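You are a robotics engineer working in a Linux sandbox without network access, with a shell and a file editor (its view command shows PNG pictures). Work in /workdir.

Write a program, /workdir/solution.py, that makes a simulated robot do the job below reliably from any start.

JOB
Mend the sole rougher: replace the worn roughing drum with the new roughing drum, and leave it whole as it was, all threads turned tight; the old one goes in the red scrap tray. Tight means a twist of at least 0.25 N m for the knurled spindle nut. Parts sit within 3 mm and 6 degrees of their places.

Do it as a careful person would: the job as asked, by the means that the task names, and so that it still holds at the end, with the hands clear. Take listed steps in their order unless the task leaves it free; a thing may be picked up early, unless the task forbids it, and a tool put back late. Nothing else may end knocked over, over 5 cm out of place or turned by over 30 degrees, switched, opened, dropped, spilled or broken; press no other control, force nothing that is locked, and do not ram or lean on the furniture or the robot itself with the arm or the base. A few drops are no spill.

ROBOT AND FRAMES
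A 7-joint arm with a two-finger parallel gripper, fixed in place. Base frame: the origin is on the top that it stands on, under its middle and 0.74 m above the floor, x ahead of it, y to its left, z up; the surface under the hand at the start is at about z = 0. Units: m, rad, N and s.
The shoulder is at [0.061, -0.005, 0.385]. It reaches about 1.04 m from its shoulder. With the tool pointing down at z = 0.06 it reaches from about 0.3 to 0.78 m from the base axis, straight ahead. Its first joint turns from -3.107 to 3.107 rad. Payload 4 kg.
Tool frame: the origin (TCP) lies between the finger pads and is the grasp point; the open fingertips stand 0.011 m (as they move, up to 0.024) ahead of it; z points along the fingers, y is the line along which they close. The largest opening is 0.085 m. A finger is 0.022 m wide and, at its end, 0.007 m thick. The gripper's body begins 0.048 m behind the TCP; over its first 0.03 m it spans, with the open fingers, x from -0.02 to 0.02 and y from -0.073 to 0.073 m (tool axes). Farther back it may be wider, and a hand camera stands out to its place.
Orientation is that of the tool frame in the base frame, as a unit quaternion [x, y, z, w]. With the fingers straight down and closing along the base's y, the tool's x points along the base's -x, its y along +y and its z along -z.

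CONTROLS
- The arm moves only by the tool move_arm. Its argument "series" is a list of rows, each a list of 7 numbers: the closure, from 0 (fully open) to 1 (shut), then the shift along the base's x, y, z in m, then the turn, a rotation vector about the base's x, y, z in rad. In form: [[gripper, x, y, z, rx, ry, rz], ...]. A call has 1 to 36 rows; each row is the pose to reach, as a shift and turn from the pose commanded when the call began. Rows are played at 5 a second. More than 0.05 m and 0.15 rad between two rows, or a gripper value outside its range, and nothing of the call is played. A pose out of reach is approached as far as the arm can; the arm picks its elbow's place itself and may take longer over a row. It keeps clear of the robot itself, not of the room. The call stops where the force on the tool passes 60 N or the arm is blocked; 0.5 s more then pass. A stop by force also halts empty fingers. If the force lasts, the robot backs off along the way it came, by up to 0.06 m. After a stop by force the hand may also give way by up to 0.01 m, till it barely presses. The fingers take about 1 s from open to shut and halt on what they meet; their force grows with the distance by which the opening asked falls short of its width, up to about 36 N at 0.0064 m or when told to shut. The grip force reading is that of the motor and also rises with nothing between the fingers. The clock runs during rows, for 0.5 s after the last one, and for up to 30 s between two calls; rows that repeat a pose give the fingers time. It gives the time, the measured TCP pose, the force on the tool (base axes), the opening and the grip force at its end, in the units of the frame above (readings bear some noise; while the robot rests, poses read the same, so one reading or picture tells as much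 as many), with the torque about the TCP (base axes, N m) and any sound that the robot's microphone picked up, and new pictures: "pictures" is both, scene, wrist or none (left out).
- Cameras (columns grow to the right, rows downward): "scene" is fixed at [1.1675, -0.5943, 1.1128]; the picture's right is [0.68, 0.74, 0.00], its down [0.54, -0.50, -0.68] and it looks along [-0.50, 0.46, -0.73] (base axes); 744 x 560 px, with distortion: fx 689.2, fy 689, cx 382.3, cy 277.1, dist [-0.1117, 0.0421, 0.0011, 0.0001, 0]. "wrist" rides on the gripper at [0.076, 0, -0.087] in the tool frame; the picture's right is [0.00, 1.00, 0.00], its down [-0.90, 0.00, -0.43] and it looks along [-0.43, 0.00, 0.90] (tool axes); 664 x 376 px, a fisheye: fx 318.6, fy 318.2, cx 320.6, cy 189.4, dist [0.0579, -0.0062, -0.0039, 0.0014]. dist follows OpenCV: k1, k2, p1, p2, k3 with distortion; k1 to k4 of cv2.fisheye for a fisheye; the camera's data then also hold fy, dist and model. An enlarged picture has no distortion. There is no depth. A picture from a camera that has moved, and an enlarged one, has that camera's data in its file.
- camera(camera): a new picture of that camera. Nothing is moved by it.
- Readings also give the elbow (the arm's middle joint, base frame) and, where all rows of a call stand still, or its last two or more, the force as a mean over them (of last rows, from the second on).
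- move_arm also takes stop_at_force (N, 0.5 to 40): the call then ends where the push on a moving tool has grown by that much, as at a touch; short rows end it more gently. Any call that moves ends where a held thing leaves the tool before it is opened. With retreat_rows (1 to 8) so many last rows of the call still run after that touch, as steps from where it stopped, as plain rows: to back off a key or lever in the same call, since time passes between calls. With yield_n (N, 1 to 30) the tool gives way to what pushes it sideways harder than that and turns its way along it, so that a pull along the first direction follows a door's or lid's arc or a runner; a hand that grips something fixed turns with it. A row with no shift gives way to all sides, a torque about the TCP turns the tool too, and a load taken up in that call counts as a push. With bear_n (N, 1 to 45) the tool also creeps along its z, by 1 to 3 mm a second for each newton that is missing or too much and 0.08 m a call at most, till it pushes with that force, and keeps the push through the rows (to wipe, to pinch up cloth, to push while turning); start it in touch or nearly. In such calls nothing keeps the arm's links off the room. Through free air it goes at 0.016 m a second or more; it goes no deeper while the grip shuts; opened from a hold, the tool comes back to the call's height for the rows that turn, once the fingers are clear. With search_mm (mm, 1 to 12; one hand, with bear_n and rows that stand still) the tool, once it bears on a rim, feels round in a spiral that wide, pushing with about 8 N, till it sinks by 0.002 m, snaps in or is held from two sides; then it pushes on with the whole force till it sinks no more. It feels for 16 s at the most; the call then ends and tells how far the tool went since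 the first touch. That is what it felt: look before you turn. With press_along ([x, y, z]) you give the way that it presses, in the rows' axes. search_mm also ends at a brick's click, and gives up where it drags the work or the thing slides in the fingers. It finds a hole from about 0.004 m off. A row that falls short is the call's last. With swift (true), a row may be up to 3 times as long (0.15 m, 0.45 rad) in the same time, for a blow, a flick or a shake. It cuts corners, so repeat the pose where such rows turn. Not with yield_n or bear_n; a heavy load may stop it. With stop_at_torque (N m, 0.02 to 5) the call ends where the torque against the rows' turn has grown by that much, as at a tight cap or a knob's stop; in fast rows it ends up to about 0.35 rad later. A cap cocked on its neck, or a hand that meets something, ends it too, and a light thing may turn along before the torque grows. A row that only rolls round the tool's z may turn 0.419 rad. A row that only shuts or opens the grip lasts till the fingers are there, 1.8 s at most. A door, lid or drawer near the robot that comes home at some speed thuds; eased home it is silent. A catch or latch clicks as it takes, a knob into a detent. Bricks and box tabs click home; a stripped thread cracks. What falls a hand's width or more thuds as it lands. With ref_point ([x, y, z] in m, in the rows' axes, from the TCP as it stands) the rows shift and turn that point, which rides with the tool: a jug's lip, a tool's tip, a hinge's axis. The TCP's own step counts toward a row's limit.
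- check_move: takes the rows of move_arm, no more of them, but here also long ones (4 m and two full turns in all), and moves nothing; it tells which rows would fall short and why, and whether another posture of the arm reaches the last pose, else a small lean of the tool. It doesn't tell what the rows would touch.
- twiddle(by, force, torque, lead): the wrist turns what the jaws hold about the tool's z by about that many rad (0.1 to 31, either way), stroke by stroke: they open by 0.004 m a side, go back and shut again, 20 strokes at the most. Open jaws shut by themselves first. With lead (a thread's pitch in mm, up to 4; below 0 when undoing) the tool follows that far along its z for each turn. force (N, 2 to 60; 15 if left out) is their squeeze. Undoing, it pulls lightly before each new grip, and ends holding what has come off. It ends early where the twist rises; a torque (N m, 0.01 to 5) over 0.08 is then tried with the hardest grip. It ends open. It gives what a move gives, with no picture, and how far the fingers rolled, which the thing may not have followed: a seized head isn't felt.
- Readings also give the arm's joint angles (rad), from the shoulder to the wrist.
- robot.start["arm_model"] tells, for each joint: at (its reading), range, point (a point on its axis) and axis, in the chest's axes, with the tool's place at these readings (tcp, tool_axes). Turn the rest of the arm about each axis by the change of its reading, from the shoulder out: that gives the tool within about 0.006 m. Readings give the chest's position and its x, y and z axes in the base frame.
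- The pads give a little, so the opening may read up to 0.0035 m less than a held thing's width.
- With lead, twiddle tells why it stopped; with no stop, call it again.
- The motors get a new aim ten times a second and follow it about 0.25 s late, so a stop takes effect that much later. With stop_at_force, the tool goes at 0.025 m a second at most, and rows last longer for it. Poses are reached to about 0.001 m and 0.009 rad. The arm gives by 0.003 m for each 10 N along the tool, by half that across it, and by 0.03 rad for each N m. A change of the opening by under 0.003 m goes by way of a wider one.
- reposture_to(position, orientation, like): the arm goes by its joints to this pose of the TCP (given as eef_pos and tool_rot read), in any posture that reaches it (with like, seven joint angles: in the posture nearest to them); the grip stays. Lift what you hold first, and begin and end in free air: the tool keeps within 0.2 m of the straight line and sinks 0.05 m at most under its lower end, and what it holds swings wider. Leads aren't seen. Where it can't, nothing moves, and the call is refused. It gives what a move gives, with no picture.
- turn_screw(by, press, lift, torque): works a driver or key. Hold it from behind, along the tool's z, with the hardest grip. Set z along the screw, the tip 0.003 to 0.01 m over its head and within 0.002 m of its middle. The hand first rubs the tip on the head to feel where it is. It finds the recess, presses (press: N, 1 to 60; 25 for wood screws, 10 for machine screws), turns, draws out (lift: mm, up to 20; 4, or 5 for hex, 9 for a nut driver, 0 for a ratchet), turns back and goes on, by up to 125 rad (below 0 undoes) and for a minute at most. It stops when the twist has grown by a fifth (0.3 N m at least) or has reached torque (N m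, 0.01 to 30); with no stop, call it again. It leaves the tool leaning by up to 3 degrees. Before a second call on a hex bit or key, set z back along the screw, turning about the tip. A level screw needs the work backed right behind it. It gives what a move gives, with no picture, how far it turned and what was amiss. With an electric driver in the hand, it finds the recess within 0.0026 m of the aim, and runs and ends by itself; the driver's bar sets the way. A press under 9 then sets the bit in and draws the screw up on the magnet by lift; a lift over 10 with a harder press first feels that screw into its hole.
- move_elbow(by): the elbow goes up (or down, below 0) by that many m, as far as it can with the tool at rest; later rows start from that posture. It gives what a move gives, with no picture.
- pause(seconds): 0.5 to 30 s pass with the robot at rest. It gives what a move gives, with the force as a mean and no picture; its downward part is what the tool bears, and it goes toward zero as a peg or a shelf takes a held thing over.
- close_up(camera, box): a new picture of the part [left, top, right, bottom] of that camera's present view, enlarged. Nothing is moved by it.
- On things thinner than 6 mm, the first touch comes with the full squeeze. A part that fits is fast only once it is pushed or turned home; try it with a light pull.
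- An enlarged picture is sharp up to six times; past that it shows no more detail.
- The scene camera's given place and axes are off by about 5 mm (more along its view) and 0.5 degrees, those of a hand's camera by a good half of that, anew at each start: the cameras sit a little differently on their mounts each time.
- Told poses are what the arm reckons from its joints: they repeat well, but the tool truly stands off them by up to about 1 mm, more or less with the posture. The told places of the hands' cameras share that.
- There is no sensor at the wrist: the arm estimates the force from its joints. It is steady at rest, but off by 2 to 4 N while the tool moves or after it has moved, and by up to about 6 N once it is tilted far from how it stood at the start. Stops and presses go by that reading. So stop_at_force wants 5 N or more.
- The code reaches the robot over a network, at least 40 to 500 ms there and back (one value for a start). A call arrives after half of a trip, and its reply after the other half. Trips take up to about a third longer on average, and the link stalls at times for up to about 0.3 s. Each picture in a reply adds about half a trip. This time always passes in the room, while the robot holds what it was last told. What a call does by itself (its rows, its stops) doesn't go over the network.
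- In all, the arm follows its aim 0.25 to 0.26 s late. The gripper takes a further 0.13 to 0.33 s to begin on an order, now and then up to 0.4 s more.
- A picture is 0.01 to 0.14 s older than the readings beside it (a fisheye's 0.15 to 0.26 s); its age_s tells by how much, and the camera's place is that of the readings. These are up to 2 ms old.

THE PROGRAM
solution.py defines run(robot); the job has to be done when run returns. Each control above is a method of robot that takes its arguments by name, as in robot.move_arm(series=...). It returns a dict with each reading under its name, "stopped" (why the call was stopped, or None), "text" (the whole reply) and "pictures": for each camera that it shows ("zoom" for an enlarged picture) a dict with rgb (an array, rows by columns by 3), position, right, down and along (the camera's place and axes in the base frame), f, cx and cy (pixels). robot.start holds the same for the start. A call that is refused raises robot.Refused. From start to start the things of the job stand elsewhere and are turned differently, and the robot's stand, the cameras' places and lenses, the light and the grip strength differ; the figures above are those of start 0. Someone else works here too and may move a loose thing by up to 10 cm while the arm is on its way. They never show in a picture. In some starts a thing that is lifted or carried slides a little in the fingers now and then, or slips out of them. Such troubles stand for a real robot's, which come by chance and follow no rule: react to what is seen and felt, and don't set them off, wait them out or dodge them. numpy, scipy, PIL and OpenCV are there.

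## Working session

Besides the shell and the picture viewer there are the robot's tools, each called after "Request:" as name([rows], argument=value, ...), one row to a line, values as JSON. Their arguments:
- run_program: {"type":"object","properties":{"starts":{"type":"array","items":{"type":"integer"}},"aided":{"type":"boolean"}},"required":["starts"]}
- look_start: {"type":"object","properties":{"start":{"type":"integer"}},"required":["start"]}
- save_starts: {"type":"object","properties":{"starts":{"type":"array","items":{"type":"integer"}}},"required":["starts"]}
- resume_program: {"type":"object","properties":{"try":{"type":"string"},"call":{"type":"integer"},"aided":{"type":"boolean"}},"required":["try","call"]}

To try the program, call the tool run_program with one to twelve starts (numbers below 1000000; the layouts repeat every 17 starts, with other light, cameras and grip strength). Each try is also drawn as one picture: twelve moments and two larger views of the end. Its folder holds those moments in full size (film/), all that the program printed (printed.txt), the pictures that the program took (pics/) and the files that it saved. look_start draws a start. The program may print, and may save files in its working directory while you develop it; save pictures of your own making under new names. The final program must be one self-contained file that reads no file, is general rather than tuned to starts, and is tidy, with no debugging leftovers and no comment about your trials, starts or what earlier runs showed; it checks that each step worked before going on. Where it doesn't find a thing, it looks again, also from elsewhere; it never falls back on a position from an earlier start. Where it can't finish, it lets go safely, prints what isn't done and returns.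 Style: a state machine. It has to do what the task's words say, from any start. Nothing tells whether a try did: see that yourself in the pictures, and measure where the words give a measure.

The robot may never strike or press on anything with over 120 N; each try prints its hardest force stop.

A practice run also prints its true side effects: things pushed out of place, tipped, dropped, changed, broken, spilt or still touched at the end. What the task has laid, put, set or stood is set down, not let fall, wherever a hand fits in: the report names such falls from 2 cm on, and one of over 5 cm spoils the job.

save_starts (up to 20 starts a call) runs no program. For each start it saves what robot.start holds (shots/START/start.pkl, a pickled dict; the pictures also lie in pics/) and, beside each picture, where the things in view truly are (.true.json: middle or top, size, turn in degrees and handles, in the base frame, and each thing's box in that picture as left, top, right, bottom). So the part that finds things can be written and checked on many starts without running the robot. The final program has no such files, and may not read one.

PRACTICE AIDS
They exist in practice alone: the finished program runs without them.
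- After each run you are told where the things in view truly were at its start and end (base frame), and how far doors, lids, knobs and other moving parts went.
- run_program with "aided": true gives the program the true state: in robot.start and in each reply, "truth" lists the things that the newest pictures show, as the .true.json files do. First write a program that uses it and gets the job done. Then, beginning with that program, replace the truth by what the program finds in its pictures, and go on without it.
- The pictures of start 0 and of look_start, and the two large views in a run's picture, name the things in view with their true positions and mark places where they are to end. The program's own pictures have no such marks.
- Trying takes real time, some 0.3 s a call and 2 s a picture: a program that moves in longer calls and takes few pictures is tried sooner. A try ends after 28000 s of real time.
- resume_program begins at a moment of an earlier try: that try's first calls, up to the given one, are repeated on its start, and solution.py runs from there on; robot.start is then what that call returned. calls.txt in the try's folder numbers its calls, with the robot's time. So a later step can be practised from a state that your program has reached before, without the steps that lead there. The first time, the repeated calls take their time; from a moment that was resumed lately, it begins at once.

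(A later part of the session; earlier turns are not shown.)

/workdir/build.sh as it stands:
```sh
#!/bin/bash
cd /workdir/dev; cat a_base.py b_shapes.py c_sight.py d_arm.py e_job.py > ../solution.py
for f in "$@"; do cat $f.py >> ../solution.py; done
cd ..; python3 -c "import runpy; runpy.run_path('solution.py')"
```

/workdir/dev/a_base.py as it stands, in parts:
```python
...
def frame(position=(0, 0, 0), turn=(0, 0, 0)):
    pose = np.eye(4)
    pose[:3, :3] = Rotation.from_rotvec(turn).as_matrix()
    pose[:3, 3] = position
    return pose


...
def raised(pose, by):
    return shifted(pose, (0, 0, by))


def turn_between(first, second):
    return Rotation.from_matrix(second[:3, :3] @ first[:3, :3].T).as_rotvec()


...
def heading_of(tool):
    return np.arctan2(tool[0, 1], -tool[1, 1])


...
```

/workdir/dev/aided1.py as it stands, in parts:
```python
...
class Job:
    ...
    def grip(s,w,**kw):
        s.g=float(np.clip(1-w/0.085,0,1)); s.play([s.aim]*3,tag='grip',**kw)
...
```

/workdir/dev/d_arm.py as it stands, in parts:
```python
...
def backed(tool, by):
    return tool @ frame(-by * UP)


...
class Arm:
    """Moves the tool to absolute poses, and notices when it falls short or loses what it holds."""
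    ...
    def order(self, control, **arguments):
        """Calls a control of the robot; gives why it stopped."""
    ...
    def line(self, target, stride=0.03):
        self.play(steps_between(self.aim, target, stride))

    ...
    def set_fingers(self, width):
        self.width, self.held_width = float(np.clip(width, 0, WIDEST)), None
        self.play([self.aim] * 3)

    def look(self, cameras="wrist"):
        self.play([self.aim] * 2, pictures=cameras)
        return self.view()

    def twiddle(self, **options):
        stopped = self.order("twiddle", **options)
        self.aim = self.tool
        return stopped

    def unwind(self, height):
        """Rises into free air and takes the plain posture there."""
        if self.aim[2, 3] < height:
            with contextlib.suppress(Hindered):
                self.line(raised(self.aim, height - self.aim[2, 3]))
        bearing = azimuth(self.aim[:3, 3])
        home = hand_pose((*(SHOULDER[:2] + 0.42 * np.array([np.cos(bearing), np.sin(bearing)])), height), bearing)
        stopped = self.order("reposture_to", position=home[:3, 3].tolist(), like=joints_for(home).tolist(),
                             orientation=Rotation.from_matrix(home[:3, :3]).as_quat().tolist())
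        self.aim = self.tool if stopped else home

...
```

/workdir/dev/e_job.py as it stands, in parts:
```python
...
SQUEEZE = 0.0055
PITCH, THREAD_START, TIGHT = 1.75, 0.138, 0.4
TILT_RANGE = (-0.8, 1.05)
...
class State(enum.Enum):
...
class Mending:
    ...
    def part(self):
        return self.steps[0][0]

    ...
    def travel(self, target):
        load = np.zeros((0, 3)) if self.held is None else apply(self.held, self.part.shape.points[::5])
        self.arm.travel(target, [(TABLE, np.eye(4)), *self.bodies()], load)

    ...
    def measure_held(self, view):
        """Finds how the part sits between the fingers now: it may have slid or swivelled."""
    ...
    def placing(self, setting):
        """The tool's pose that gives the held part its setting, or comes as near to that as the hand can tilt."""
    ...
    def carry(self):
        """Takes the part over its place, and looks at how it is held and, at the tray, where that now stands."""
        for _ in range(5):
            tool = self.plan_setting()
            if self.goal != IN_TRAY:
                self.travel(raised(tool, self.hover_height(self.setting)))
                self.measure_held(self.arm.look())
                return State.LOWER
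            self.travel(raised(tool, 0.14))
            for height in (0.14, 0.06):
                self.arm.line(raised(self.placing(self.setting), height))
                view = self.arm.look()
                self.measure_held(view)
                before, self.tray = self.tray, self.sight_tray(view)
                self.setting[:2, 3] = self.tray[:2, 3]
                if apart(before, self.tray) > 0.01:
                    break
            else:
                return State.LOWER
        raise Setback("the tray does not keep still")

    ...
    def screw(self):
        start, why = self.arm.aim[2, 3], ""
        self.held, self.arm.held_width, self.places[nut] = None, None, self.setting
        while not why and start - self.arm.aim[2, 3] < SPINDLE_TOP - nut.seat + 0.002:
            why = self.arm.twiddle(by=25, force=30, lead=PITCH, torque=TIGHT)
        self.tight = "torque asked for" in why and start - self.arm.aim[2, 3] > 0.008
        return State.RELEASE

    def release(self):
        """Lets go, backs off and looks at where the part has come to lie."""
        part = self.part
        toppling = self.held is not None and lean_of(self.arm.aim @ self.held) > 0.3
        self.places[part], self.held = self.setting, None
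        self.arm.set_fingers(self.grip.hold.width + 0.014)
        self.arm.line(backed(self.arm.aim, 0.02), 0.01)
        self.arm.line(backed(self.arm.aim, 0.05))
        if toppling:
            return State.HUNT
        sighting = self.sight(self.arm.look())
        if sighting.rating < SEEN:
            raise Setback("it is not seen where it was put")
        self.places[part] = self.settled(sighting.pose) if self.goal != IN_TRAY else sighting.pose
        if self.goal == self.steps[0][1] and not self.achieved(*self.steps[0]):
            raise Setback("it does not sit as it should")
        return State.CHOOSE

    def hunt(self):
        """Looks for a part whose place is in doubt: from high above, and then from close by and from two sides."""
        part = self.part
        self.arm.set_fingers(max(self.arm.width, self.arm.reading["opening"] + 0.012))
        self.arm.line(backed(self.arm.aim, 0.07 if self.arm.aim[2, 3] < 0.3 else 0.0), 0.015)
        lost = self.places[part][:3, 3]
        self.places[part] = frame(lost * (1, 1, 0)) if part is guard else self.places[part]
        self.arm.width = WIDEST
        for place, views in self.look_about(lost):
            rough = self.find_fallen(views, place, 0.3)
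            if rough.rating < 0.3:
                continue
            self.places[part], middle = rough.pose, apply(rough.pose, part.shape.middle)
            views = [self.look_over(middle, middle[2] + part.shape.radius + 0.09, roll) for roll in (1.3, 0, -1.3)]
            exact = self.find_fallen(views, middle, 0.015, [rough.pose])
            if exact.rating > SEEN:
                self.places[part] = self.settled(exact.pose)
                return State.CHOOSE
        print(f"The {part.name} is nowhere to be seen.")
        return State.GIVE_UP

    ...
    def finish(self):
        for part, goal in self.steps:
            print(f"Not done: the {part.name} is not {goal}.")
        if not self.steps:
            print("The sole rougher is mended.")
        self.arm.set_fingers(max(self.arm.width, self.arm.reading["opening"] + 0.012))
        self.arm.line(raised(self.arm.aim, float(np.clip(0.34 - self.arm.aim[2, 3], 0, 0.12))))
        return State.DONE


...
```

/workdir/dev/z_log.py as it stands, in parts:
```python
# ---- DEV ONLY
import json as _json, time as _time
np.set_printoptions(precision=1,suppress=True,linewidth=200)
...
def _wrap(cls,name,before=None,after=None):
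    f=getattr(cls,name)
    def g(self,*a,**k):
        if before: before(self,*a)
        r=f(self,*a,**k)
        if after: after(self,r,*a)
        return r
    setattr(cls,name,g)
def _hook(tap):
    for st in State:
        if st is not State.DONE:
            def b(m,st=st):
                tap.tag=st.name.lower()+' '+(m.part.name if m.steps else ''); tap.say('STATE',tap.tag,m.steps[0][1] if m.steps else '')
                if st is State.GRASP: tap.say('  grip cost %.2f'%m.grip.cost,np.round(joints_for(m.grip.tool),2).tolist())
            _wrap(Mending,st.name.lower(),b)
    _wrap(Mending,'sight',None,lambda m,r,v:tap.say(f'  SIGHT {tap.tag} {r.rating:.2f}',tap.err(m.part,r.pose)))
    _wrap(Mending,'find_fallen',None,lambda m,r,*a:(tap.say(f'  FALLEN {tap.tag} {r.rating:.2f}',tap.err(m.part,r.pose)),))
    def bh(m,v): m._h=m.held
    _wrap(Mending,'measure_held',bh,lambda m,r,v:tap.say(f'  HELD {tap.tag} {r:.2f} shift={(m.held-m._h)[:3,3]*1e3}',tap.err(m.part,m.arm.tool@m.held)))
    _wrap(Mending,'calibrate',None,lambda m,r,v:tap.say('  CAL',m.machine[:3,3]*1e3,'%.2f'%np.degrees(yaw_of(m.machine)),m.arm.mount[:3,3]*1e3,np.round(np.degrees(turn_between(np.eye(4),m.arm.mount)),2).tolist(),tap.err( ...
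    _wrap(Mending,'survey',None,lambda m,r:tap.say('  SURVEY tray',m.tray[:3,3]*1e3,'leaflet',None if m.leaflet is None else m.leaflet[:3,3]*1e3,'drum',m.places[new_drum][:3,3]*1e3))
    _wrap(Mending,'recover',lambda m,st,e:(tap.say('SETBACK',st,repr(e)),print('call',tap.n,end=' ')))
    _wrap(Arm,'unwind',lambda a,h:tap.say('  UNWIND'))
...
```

View /tmp/o.png

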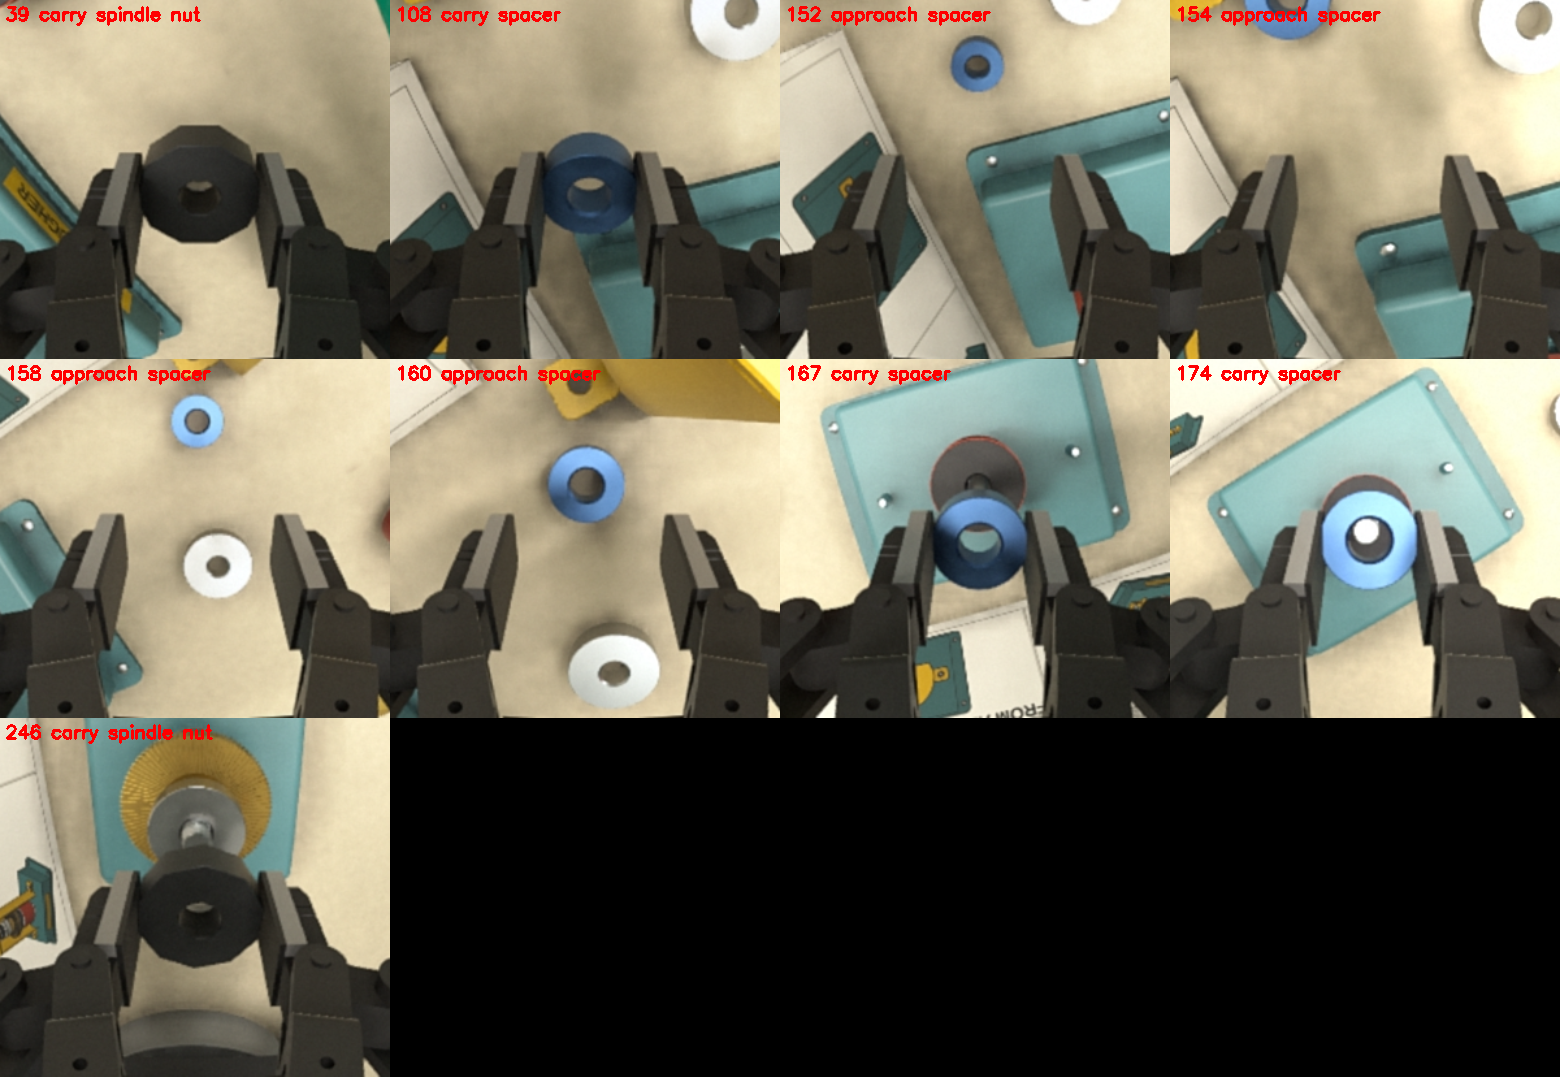

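```bash
cd /workdir && cat > dev/z_tq.py <<'E'

def run(robot):
    a=Arm(robot)
    def show(tag): 
        x=a.reading; print(tag,'yaw %.3f'%heading_of(a.tool),x['moment'],x['opening'],x['grasp_force'],[l[:110] for l in x['text'].split('\n') if l.split(':')[0] not in ('mean force','time_s','eef_pos','tool_rot','contact_force','moment','opening','grasp_force','joint angles','elbow','chest position','chest axes')])
    print(robot.start['text']); a.width=0.054
    a.set_fingers(0.0); show('shut')
    for k in range(12):
        a.order('move_arm',series=[[1,0,0,0,0,0,-0.012]]*3); show('tighten')
    a.aim=a.tool; a.set_fingers(0.054); show('open'); a.set_fingers(0.0); show('shut')
    for k in range(14):
        a.order('move_arm',series=[[1,0,0,0,0,0,0.012]]*3); show('undo')
E
./build.sh z_tq
```

```text
(no output)
```

Request:
resume_program(try="017_start6", call=188)

```text
start 6: the program ran to its end; ended at 758 s after 29 calls; force stops 0; side effects: ro nut is still touched; picture: runs/018_start6/film.png
truly, at the start (base frame, m): new roughing drum middle [0.564, -0.363, 0.018], turned 69.0 degrees; brass brush middle [0.42, -0.205, 0.104], turned 0.0 degrees; clamp flange middle [0.42, -0.205, 0.122], turned 0.0 degrees; spindle guard middle [0.42, -0.192, 0.107], turned 0.0 degrees; knurled spindle nut middle [0.42, -0.205, 0.137], turned 0.0 degrees; worn roughing drum middle [0.42, -0.205, 0.06], turned 0.0 degrees; red scrap tray top [0.616, -0.127, 0.004], turned 36.0 degrees; leaflet middle [0.495, 0.122, 0.133], turned -3.0 degrees; red scrap tray middle [0.616, -0.127, 0.02], turned 36.0 degrees
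truly, at the end (base frame, m): new roughing drum middle [0.421, -0.205, 0.06], turned -113.0 degrees; brass brush middle [0.42, -0.205, 0.104], turned 9.0 degrees; clamp flange middle [0.42, -0.204, 0.122], turned 6.0 degrees; spindle guard middle [0.231, -0.343, 0.073], turned 0.0 degrees; knurled spindle nut middle [0.42, -0.205, 0.137], turned 164.0 degrees; worn roughing drum middle [0.616, -0.125, 0.022], turned -29.0 degrees; red scrap tray top [0.618, -0.127, 0.004], turned 36.0 degrees; red scrap tray middle [0.618, -0.127, 0.02], turned 36.0 degrees; leaflet middle [0.495, 0.122, 0.133], turned -3.0 degrees
.4 ["joints allow a turn about the tool's z of: [1.222, -6.283]"]
tighten yaw 2.804 [0.15, -0.08, 0.45] 0.0363 42.2 ["joints allow a turn about the tool's z of: [1.222, -6.283]"]
tighten yaw 2.794 [0.53, -0.36, 0.61] 0.0363 41.4 ["joints allow a turn about the tool's z of: [1.047, -6.283]"]
tighten yaw 2.780 [0.56, -0.51, 0.6] 0.0363 42.0 ["joints allow a turn about the tool's z of: [1.047, -6.283]"]
tighten yaw 2.772 [-0.38, 0.04, 0.84] 0.0363 41.5 ["joints allow a turn about the tool's z of: [1.047, -6.283]"]
tighten yaw 2.757 [0.02, 0.22, 0.39] 0.0363 41.5 ["joints allow a turn about the tool's z of: [1.047, -6.283]"]
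tighten yaw 2.745 [0.36, -0.26, 1.0] 0.0363 41.9 ["joints allow a turn about the tool's z of: [1.047, -6.283]"]
open yaw 2.735 [0.03, -0.17, 0.18] 0.0545 0.0 ["joints allow a turn about the tool's z of: [1.047, -6.283]"]
shut yaw 2.741 [-0.02, 0.02, 0.5] 0.0368 41.6 ["joints allow a turn about the tool's z of: [1.047, -6.283]"]
undo yaw 2.745 [0.27, -0.21, 0.09] 0.0363 41.8 ["joints allow a turn about the tool's z of: [1.047, -6.283]"]
undo yaw 2.753 [0.12, -0.3, 0.25] 0.0363 41.7 ["joints allow a turn about the tool's z of: [1.047, -6.283]"]
undo yaw 2.767 [0.34, -0.11, -0.1] 0.0363 41.7 ["joints allow a turn about the tool's z of: [1.047, -6.283]"]
undo yaw 2.775 [0.51, -0.49, 0.1] 0.0363 41.8 ["joints allow a turn about the tool's z of: [1.047, -6.283]"]
undo yaw 2.786 [0.62, -0.32, -0.04] 0.0361 42.1 ["joints allow a turn about the tool's z of: [1.222, -6.283]"]
undo yaw 2.800 [-0.07, -0.36, 0.25] 0.0361 41.9 ["joints allow a turn about the tool's z of: [1.222, -6.283]"]
undo yaw 2.808 [0.68, -0.44, 0.01] 0.0361 42.0 ["joints allow a turn about the tool's z of: [1.222, -6.283]"]
undo yaw 2.820 [-0.25, -0.1, 0.02] 0.0363 42.0 ["joints allow a turn about the tool's z of: [1.222, -6.283]"]
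undo yaw 2.832 [0.86, -0.14, -0.08] 0.0363 41.9 ["joints allow a turn about the tool's z of: [1.222, -6.283]"]
undo yaw 2.843 [0.45, 0.03, 0.28] 0.0363 42.0 ["joints allow a turn about the tool's z of: [1.222, -6.283]"]
undo yaw 2.855 [0.08, -0.17, -0.18] 0.0363 42.1 ["joints allow a turn about the tool's z of: [1.222, -6.283]"]
undo yaw 2.867 [-0.07, 0.18, 0.38] 0.0363 41.9 ["joints allow a turn about the tool's z of: [1.222, -6.283]"]
undo yaw 2.879 [0.67, -0.12, -0.34] 0.0363 41.4 ["joints allow a turn about the tool's z of: [1.222, -6.283]"]
undo yaw 2.891 [0.5, -0.01, 0.17] 0.0363 42.1 ["joints allow a turn about the tool's z of: [1.222, -6.283]"]
```

```bash
cd /workdir && cat > dev/z_tq.py <<'E'

def run(robot):
    a=Arm(robot); out=open('tq.txt','w')
    def show(tag):
        ms=[]; snd=[l[:110] for l in a.reading['text'].split('\n') if l.split(':')[0] not in ('mean force','time_s','eef_pos','tool_rot','contact_force','moment','opening','grasp_force','joint angles','elbow','chest position','chest axes') and not l.startswith('joints allow')]
        for k in range(6): a.order('pause',seconds=.5); ms.append(a.reading['moment'][2])
        x=a.reading; print(tag,'yaw %.3f'%heading_of(a.tool),'%.2f +- %.2f'%(np.mean(ms),np.std(ms)),x['opening'],x['grasp_force'],snd,file=out,flush=True)
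    print(robot.start['text'],file=out); a.width=0.054
    a.line(a.aim@frame(turn=(0,0,-2.513))); show('open')
    a.set_fingers(0.0); show('shut')
    for k in range(22):
        a.line(a.aim@frame(turn=(0,0,0.05 if k<10 else .15))); show('tighten')
    a.set_fingers(0.054); show('open')
E
./build.sh z_tq
```

```text
(no output)
```

Request:
resume_program(try="017_start6", call=188)

```text
start 6: the program ran to its end; ended at 921 s after 175 calls; force stops 0; side effects: none; picture: runs/019_start6/film.png
truly, at the start (base frame, m): new roughing drum middle [0.564, -0.363, 0.018], turned 69.0 degrees; brass brush middle [0.42, -0.205, 0.104], turned 0.0 degrees; clamp flange middle [0.42, -0.205, 0.122], turned 0.0 degrees; spindle guard middle [0.42, -0.192, 0.107], turned 0.0 degrees; knurled spindle nut middle [0.42, -0.205, 0.137], turned 0.0 degrees; worn roughing drum middle [0.42, -0.205, 0.06], turned 0.0 degrees; red scrap tray top [0.616, -0.127, 0.004], turned 36.0 degrees; leaflet middle [0.495, 0.122, 0.133], turned -3.0 degrees; red scrap tray middle [0.616, -0.127, 0.02], turned 36.0 degrees
truly, at the end (base frame, m): new roughing drum middle [0.421, -0.205, 0.06], turned -114.0 degrees; brass brush middle [0.42, -0.205, 0.104], turned 4.0 degrees; clamp flange middle [0.42, -0.205, 0.122], turned -1.0 degrees; spindle guard middle [0.231, -0.343, 0.073], turned 0.0 degrees; knurled spindle nut middle [0.42, -0.205, 0.137], turned 153.0 degrees; worn roughing drum middle [0.616, -0.125, 0.022], turned -29.0 degrees; red scrap tray top [0.618, -0.127, 0.004], turned 36.0 degrees; red scrap tray middle [0.618, -0.127, 0.02], turned 36.0 degrees; leaflet middle [0.495, 0.122, 0.133], turned -3.0 degrees
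```

```bash
cd /workdir && cat runs/019_start6/tq.txt
```

```text
time_s: 721.5
eef_pos: [0.4203, -0.2054, 0.1569]
tool_rot: [0.134, 0.991, 0.0, -0.001]
contact_force: [-0.5, -0.3, 0.1]
mean force: [-0.03, -0.13, 0.16]
moment: [0.01, -0.17, 0.19]
opening: 0.0545
grasp_force: 0.0
joint angles: [0.066, 0.768, 0.892, 1.969, -0.831, 0.822, -2.108]
elbow: [0.3562, 0.0119, 0.6842]
chest position: [0.0001, -0.0, 0.3846]
chest axes: [[1.0, 0.0, 0.0], [0.0, 1.0, 0.0], [0.0, 0.0, 1.0]]
fingers rolled: 9.233
strokes: 5
stopped: the twist at the wrist rose to the torque asked for
open yaw -0.898 0.13 +- 0.03 0.0545 0.1 []
shut yaw -0.898 0.28 +- 0.23 0.0361 42.0 []
tighten yaw -0.938 0.38 +- 0.27 0.0363 41.7 []
tighten yaw -0.983 0.52 +- 0.25 0.0363 41.8 []
tighten yaw -1.031 0.45 +- 0.19 0.0363 42.1 []
tighten yaw -1.082 0.54 +- 0.15 0.0368 42.6 []
tighten yaw -1.136 0.66 +- 0.15 0.0368 41.8 []
tighten yaw -1.184 0.43 +- 0.15 0.0373 41.6 []
tighten yaw -1.235 0.48 +- 0.16 0.0375 41.9 []
tighten yaw -1.287 0.42 +- 0.20 0.0375 41.3 []
tighten yaw -1.340 0.41 +- 0.24 0.038 41.9 []
tighten yaw -1.391 0.16 +- 0.22 0.038 42.0 []
tighten yaw -1.551 0.05 +- 0.19 0.0373 42.5 []
tighten yaw -1.690 0.27 +- 0.18 0.0361 41.8 []
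tighten yaw -1.837 0.50 +- 0.12 0.0373 41.3 []
tighten yaw -1.991 0.41 +- 0.15 0.038 41.7 []
tighten yaw -2.143 0.03 +- 0.06 0.0375 42.2 []
tighten yaw -2.298 -0.00 +- 0.14 0.0363 41.2 []
tighten yaw -2.433 0.51 +- 0.15 0.0368 41.6 []
tighten yaw -2.587 0.36 +- 0.09 0.038 42.0 []
tighten yaw -2.747 0.21 +- 0.14 0.0375 42.1 []
tighten yaw -2.899 -0.14 +- 0.08 0.0368 42.0 []
tighten yaw -3.025 0.44 +- 0.24 0.0368 41.8 []
tighten yaw 3.096 0.37 +- 0.14 0.0375 41.5 []
open yaw 3.088 0.00 +- 0.02 0.0545 0.0 []
```

```bash
cd /workdir && cat > dev/z_tq.py <<'E'

def run(robot):
    a=Arm(robot)
    def show(tag):
        x=a.reading; snd=[l[:170] for l in x['text'].split('\n') if l.split(':')[0] not in ('mean force','time_s','eef_pos','tool_rot','contact_force','moment','opening','grasp_force','joint angles','elbow','chest position','chest axes') and not l.startswith('joints allow')]
        t=x['time_s']; x=robot.camera(camera='wrist')
        print(tag,t,snd,[(t['yaw'],t['centre']) for t in x['truth'] if 'nut' in t['name']])
    show('start')
    for tq in (0.3,0.4,0.4,0.5,0.7,1.2):
        a.twiddle(by=3,force=30,lead=PITCH,torque=tq); show(tq)
E
./build.sh z_tq
```

```text
(no output)
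```

Request:
resume_program(try="017_start6", call=188, aided=true)

```text
start 6: the program ran to its end; ended at 817 s after 13 calls; force stops 0; side effects: none; picture: runs/020_start6/film.png
truly, at the start (base frame, m): new roughing drum middle [0.564, -0.363, 0.018], turned 69.0 degrees; brass brush middle [0.42, -0.205, 0.104], turned 0.0 degrees; clamp flange middle [0.42, -0.205, 0.122], turned 0.0 degrees; spindle guard middle [0.42, -0.192, 0.107], turned 0.0 degrees; knurled spindle nut middle [0.42, -0.205, 0.137], turned 0.0 degrees; worn roughing drum middle [0.42, -0.205, 0.06], turned 0.0 degrees; red scrap tray top [0.616, -0.127, 0.004], turned 36.0 degrees; leaflet middle [0.495, 0.122, 0.133], turned -3.0 degrees; red scrap tray middle [0.616, -0.127, 0.02], turned 36.0 degrees
truly, at the end (base frame, m): new roughing drum middle [0.421, -0.205, 0.06], turned -113.0 degrees; brass brush middle [0.42, -0.205, 0.104], turned 8.0 degrees; clamp flange middle [0.42, -0.204, 0.122], turned 5.0 degrees; spindle guard middle [0.231, -0.343, 0.073], turned 0.0 degrees; knurled spindle nut middle [0.42, -0.205, 0.137], turned 154.0 degrees; worn roughing drum middle [0.616, -0.125, 0.022], turned -29.0 degrees; red scrap tray top [0.618, -0.127, 0.004], turned 36.0 degrees; red scrap tray middle [0.618, -0.127, 0.02], turned 36.0 degrees; leaflet middle [0.495, 0.122, 0.133], turned -3.0 degrees
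start 721.5 ['fingers rolled: 9.233', 'strokes: 5', 'stopped: the twist at the wrist rose to the torque asked for'] [(164.0, [0.42, -0.205, 0.137])]
0.3 734.3 ['fingers rolled: 0.0', 'strokes: 2', 'stopped: the twist at the wrist rose to the torque asked for'] [(163.0, [0.42, -0.205, 0.137])]
0.4 747.5 ['fingers rolled: 0.017', 'strokes: 2', 'stopped: the twist at the wrist rose to the torque asked for'] [(159.0, [0.42, -0.205, 0.137])]
0.4 761.1 ['fingers rolled: 0.0', 'strokes: 2', 'stopped: the twist at the wrist rose to the torque asked for'] [(158.0, [0.42, -0.205, 0.137])]
0.5 773.9 ['fingers rolled: 0.017', 'strokes: 2', 'stopped: the twist at the wrist rose to the torque asked for'] [(158.0, [0.42, -0.205, 0.137])]
0.7 787.0 ['fingers rolled: 0.017', 'strokes: 2', 'stopped: the twist at the wrist rose to the torque asked for'] [(157.0, [0.42, -0.205, 0.137])]
1.2 816.5 ['fingers rolled: 3.002', 'strokes: 3'] [(154.0, [0.42, -0.205, 0.137])]
```

```bash
cd /workdir && python3 - <<'E'
p='/workdir/dev/e_job.py'; s=open(p).read()
def rep(a,b):
    global s
    assert s.count(a)==1,(s.count(a),a)
    s=s.replace(a,b)
rep('''        self.tight = "torque asked for" in why and start - self.arm.aim[2, 3] > 0.008
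''','''        self.tight = "torque asked for" in why and start - self.arm.aim[2, 3] > 0.005
        if self.tight:
            self.arm.twiddle(by=2, force=60, torque=FIRM)
''')
rep("PITCH, THREAD_START, TIGHT = 1.75, 0.138, 0.4","PITCH, THREAD_START = 1.75, 0.138\nSNUG, FIRM = 0.35, 1.2  # twists at which screwing stops; the fingers slip on the nut before the second one")
rep("torque=TIGHT","torque=SNUG")
rep('''                self.measure_held(self.arm.look())
                return State.LOWER
            self.travel(raised(tool, 0.14))
''','''                self.measure_held(self.arm.look())
                if np.linalg.norm(turn_between(tool, self.placing(self.setting))) < 0.08:
                    return State.LOWER
                continue
            self.travel(raised(tool, 0.14))
''')
rep('''        self.arm.line(backed(self.arm.aim, 0.02), 0.01)
        self.arm.line(backed(self.arm.aim, 0.05))
''','''        self.arm.line(backed(self.arm.aim, 0.07), 0.015)
''')
rep('''        self.arm.line(backed(self.arm.aim, 0.07 if self.arm.aim[2, 3] < 0.3 else 0.0), 0.015)
''','''        self.arm.rise(min(0.3, self.arm.aim[2, 3] + 0.07))
''')
rep('''        self.arm.line(raised(self.arm.aim, float(np.clip(0.34 - self.arm.aim[2, 3], 0, 0.12))))
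''','''        self.arm.rise(0.34)
''')
open(p,'w').write(s)
p='/workdir/dev/d_arm.py'; s=open(p).read()
rep('''    def unwind(self, height):
        """Rises into free air and takes the plain posture there."""
        if self.aim[2, 3] < height:
            with contextlib.suppress(Hindered):
                self.line(raised(self.aim, height - self.aim[2, 3]))
''','''    def rise(self, height):
        """Goes straight up to a height, or as far towards it as the arm can."""
        if self.aim[2, 3] < height:
            with contextlib.suppress(Hindered):
                self.line(raised(self.aim, height - self.aim[2, 3]), 0.02)

    def unwind(self, height):
        """Rises into free air and takes the plain posture there."""
        self.rise(height)
''')
open(p,'w').write(s)
p='/workdir/dev/z_log.py'; s=open(p).read()
rep('''    def bh(m,v): m._h=m.held
''','''    def dump(kind,m,v,**k):
        pic={a:b for a,b in m.arm.reading['pictures']['wrist'].items()}
        _pickle.dump(dict(pic=pic,tool=m.arm.tool,w=m.arm.reading['opening'],mount=m.arm.mount,part=m.part.name,goal=m.steps[0][1],tag=tap.tag,call=tap.n,truth=tap.truth,machine=m.machine,tray=m.tray,leaflet=m.leaflet,places={p.name:q for p,q in m.places.items()},hold=m.part.holds.index(m.grip.hold) if m.grip and any(h is m.grip.hold for h in m.part.holds) else 0,**k),open(f'{kind}_{tap.n:03d}.pkl','wb'))
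    def bh(m,v): m._h=m.held; dump('held',m,v,held=m.held)
''')
rep("import json as _json, time as _time","import json as _json, time as _time, pickle as _pickle")
rep("_wrap(Mending,'sight',None,","_wrap(Mending,'sight',lambda m,v:dump('sight',m,v),")
s=s.replace("m.part.holds.index(m.grip.hold) if m.grip and any(h is m.grip.hold for h in m.part.holds) else 0","int(m.grip is not None and m.grip.hold is not m.part.holds[0])")
open(p,'w').write(s)
E
./build.sh z_log
```

```text
(no output)
```

Request:
run_program(starts=[2,3,4,5,7,9], aided=true)

```text
start 2: the program ran to its end; ended at 812 s after 240 calls; force stops 0; side effects: none; picture: runs/021_start2/film.png
truly, at the start (base frame, m): new roughing drum middle [0.466, -0.184, 0.018], turned 53.0 degrees; brass brush middle [0.37, -0.055, 0.104], turned 0.0 degrees; clamp flange middle [0.37, -0.055, 0.122], turned 0.0 degrees; spindle guard middle [0.37, -0.042, 0.107], turned 0.0 degrees; knurled spindle nut middle [0.37, -0.055, 0.137], turned 0.0 degrees; worn roughing drum middle [0.37, -0.055, 0.06], turned 0.0 degrees; red scrap tray top [0.64, -0.065, 0.004], turned 23.0 degrees; red scrap tray middle [0.64, -0.065, 0.02], turned 23.0 degrees
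truly, at the end (base frame, m): new roughing drum middle [0.37, -0.055, 0.06], turned 116.0 degrees; brass brush middle [0.37, -0.055, 0.104], turned -2.0 degrees; clamp flange middle [0.37, -0.055, 0.122], turned 0.0 degrees; spindle guard middle [0.37, -0.042, 0.107], turned 0.0 degrees; knurled spindle nut middle [0.37, -0.055, 0.137], turned 125.0 degrees; worn roughing drum middle [0.634, -0.052, 0.022], turned 132.0 degrees; red scrap tray top [0.64, -0.065, 0.004], turned 23.0 degrees; leaflet middle [0.371, 0.216, 0.133], turned 0.0 degrees; red scrap tray middle [0.64, -0.065, 0.02], turned 23.0 degrees
call 92 lower (worn drum): it has not come to rest in its place
call 100 lower (worn drum): it has not come to rest in its place
call 134 approach (spacer): it is not where it was
The sole rougher is mended.
cpu 18

start 3: the program ran to its end; ended at 744 s after 203 calls; force stops 0; side effects: none; picture: runs/021_start3/film.png
truly, at the start (base frame, m): new roughing drum middle [0.43, 0.142, 0.018], turned -99.0 degrees; brass brush middle [0.53, 0.005, 0.104], turned -180.0 degrees; clamp flange middle [0.53, 0.005, 0.122], turned -180.0 degrees; spindle guard middle [0.53, -0.008, 0.107], turned 180.0 degrees; knurled spindle nut middle [0.53, 0.005, 0.137], turned -180.0 degrees; worn roughing drum middle [0.53, 0.005, 0.06], turned -180.0 degrees; red scrap tray top [0.327, 0.002, 0.004], turned 167.0 degrees; leaflet middle [0.467, -0.277, 0.133], turned -165.0 degrees; red scrap tray middle [0.327, 0.002, 0.02], turned 167.0 degrees
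truly, at the end (base frame, m): new roughing drum middle [0.53, 0.005, 0.06], turned 170.0 degrees; brass brush middle [0.53, 0.005, 0.104], turned 179.0 degrees; clamp flange middle [0.53, 0.005, 0.122], turned 164.0 degrees; spindle guard middle [0.531, -0.008, 0.107], turned 180.0 degrees; knurled spindle nut middle [0.53, 0.005, 0.137], turned -35.0 degrees; worn roughing drum middle [0.325, 0.002, 0.022], turned 134.0 degrees; red scrap tray top [0.327, 0.002, 0.004], turned 167.0 degrees; leaflet middle [0.467, -0.277, 0.133], turned -165.0 degrees; red scrap tray middle [0.327, 0.002, 0.02], turned 167.0 degrees
The sole rougher is mended.
cpu 13

start 4: the program ran to its end; ended at 797 s after 207 calls; force stops 0; side effects: none; picture: runs/021_start4/film.png
truly, at the start (base frame, m): new roughing drum middle [0.329, 0.013, 0.018], turned -68.0 degrees; brass brush middle [0.48, -0.145, 0.104], turned -180.0 degrees; clamp flange middle [0.48, -0.145, 0.122], turned -180.0 degrees; spindle guard middle [0.48, -0.158, 0.107], turned 180.0 degrees; knurled spindle nut middle [0.48, -0.145, 0.137], turned -180.0 degrees; worn roughing drum middle [0.48, -0.145, 0.06], turned -180.0 degrees; red scrap tray top [0.238, -0.232, 0.004], turned 165.0 degrees
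truly, at the end (base frame, m): new roughing drum middle [0.48, -0.145, 0.06], turned -122.0 degrees; brass brush middle [0.479, -0.145, 0.104], turned 173.0 degrees; clamp flange middle [0.48, -0.145, 0.122], turned -179.0 degrees; spindle guard middle [0.48, -0.158, 0.107], turned 180.0 degrees; knurled spindle nut middle [0.48, -0.145, 0.137], turned -50.0 degrees; worn roughing drum middle [0.238, -0.232, 0.022], turned 131.0 degrees; red scrap tray top [0.238, -0.232, 0.004], turned 165.0 degrees; leaflet middle [0.611, -0.367, 0.133], turned 171.0 degrees; red scrap tray middle [0.238, -0.232, 0.02], turned 165.0 degrees
The sole rougher is mended.
cpu 14

start 5: the program ran to its end; ended at 806 s after 207 calls; force stops 0; side effects: none; picture: runs/021_start5/film.png
truly, at the start (base frame, m): new roughing drum middle [0.202, -0.403, 0.018], turned -38.0 degrees; brass brush middle [0.005, -0.53, 0.104], turned 90.0 degrees; clamp flange middle [0.005, -0.53, 0.122], turned 90.0 degrees; spindle guard middle [-0.008, -0.53, 0.107], turned 90.0 degrees; knurled spindle nut middle [0.005, -0.53, 0.137], turned 90.0 degrees; worn roughing drum middle [0.005, -0.53, 0.06], turned 90.0 degrees; red scrap tray top [0.01, -0.33, 0.004], turned 100.0 degrees; red scrap tray middle [0.01, -0.33, 0.02], turned 100.0 degrees; leaflet middle [-0.24, -0.649, 0.133], turned 81.0 degrees
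truly, at the end (base frame, m): new roughing drum middle [0.005, -0.53, 0.06], turned -139.0 degrees; brass brush middle [0.005, -0.53, 0.104], turned 86.0 degrees; clamp flange middle [0.005, -0.53, 0.122], turned 16.0 degrees; spindle guard middle [-0.009, -0.53, 0.107], turned 90.0 degrees; knurled spindle nut middle [0.005, -0.53, 0.137], turned 109.0 degrees; worn roughing drum middle [0.011, -0.329, 0.022], turned -104.0 degrees; red scrap tray top [0.01, -0.329, 0.004], turned 100.0 degrees; leaflet middle [-0.24, -0.649, 0.133], turned 81.0 degrees; red scrap tray middle [0.01, -0.329, 0.02], turned 100.0 degrees
The sole rougher is mended.
cpu 14

start 7: the program ran to its end; ended at 784 s after 200 calls; force stops 0; side effects: none; picture: runs/021_start7/film.png
truly, at the start (base frame, m): new roughing drum middle [0.384, 0.067, 0.018], turned 172.0 degrees; brass brush middle [0.42, -0.055, 0.104], turned 0.0 degrees; clamp flange middle [0.42, -0.055, 0.122], turned 0.0 degrees; spindle guard middle [0.42, -0.042, 0.107], turned 0.0 degrees; knurled spindle nut middle [0.42, -0.055, 0.137], turned 0.0 degrees; worn roughing drum middle [0.42, -0.055, 0.06], turned 0.0 degrees; red scrap tray top [0.653, -0.039, 0.004], turned 168.0 degrees
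truly, at the end (base frame, m): new roughing drum middle [0.42, -0.055, 0.06], turned 111.0 degrees; brass brush middle [0.42, -0.056, 0.104], turned -1.0 degrees; clamp flange middle [0.419, -0.055, 0.122], turned -1.0 degrees; spindle guard middle [0.42, -0.042, 0.107], turned 0.0 degrees; knurled spindle nut middle [0.42, -0.055, 0.137], turned 145.0 degrees; worn roughing drum middle [0.652, -0.04, 0.022], turned 105.0 degrees; red scrap tray top [0.654, -0.039, 0.004], turned 168.0 degrees; red scrap tray middle [0.654, -0.039, 0.02], turned 168.0 degrees; leaflet middle [0.444, 0.276, 0.133], turned 1.0 degrees
The sole rougher is mended.
cpu 14

start 9: the program ran to its end; ended at 1002 s after 276 calls; force stops 0; side effects: none; picture: runs/021_start9/film.png
truly, at the start (base frame, m): new roughing drum middle [0.393, -0.175, 0.018], turned -88.0 degrees; brass brush middle [0.37, -0.055, 0.104], turned 0.0 degrees; clamp flange middle [0.37, -0.055, 0.122], turned 0.0 degrees; spindle guard middle [0.37, -0.042, 0.107], turned 0.0 degrees; knurled spindle nut middle [0.37, -0.055, 0.137], turned 0.0 degrees; worn roughing drum middle [0.37, -0.055, 0.06], turned 0.0 degrees; red scrap tray top [0.582, -0.179, 0.004], turned 176.0 degrees; leaflet middle [0.461, 0.164, 0.133], turned 6.0 degrees
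truly, at the end (base frame, m): new roughing drum middle [0.37, -0.056, 0.06], turned -37.0 degrees; brass brush middle [0.37, -0.055, 0.104], turned -1.0 degrees; clamp flange middle [0.37, -0.055, 0.122], turned -16.0 degrees; spindle guard middle [0.37, -0.042, 0.107], turned 0.0 degrees; knurled spindle nut middle [0.37, -0.055, 0.137], turned -109.0 degrees; worn roughing drum middle [0.582, -0.181, 0.022], turned -98.0 degrees; red scrap tray top [0.583, -0.179, 0.004], turned 176.0 degrees; leaflet middle [0.461, 0.164, 0.133], turned 6.0 degrees; red scrap tray middle [0.583, -0.179, 0.02], turned 176.0 degrees
call 44 release (spindle nut): it is not seen where it was put
call 74 lift (brass brush): it has left the fingers
call 103 lift (spacer): it has left the fingers
call 133 lift (worn drum): it has left the fingers
The sole rougher is mended.
cpu 69
```

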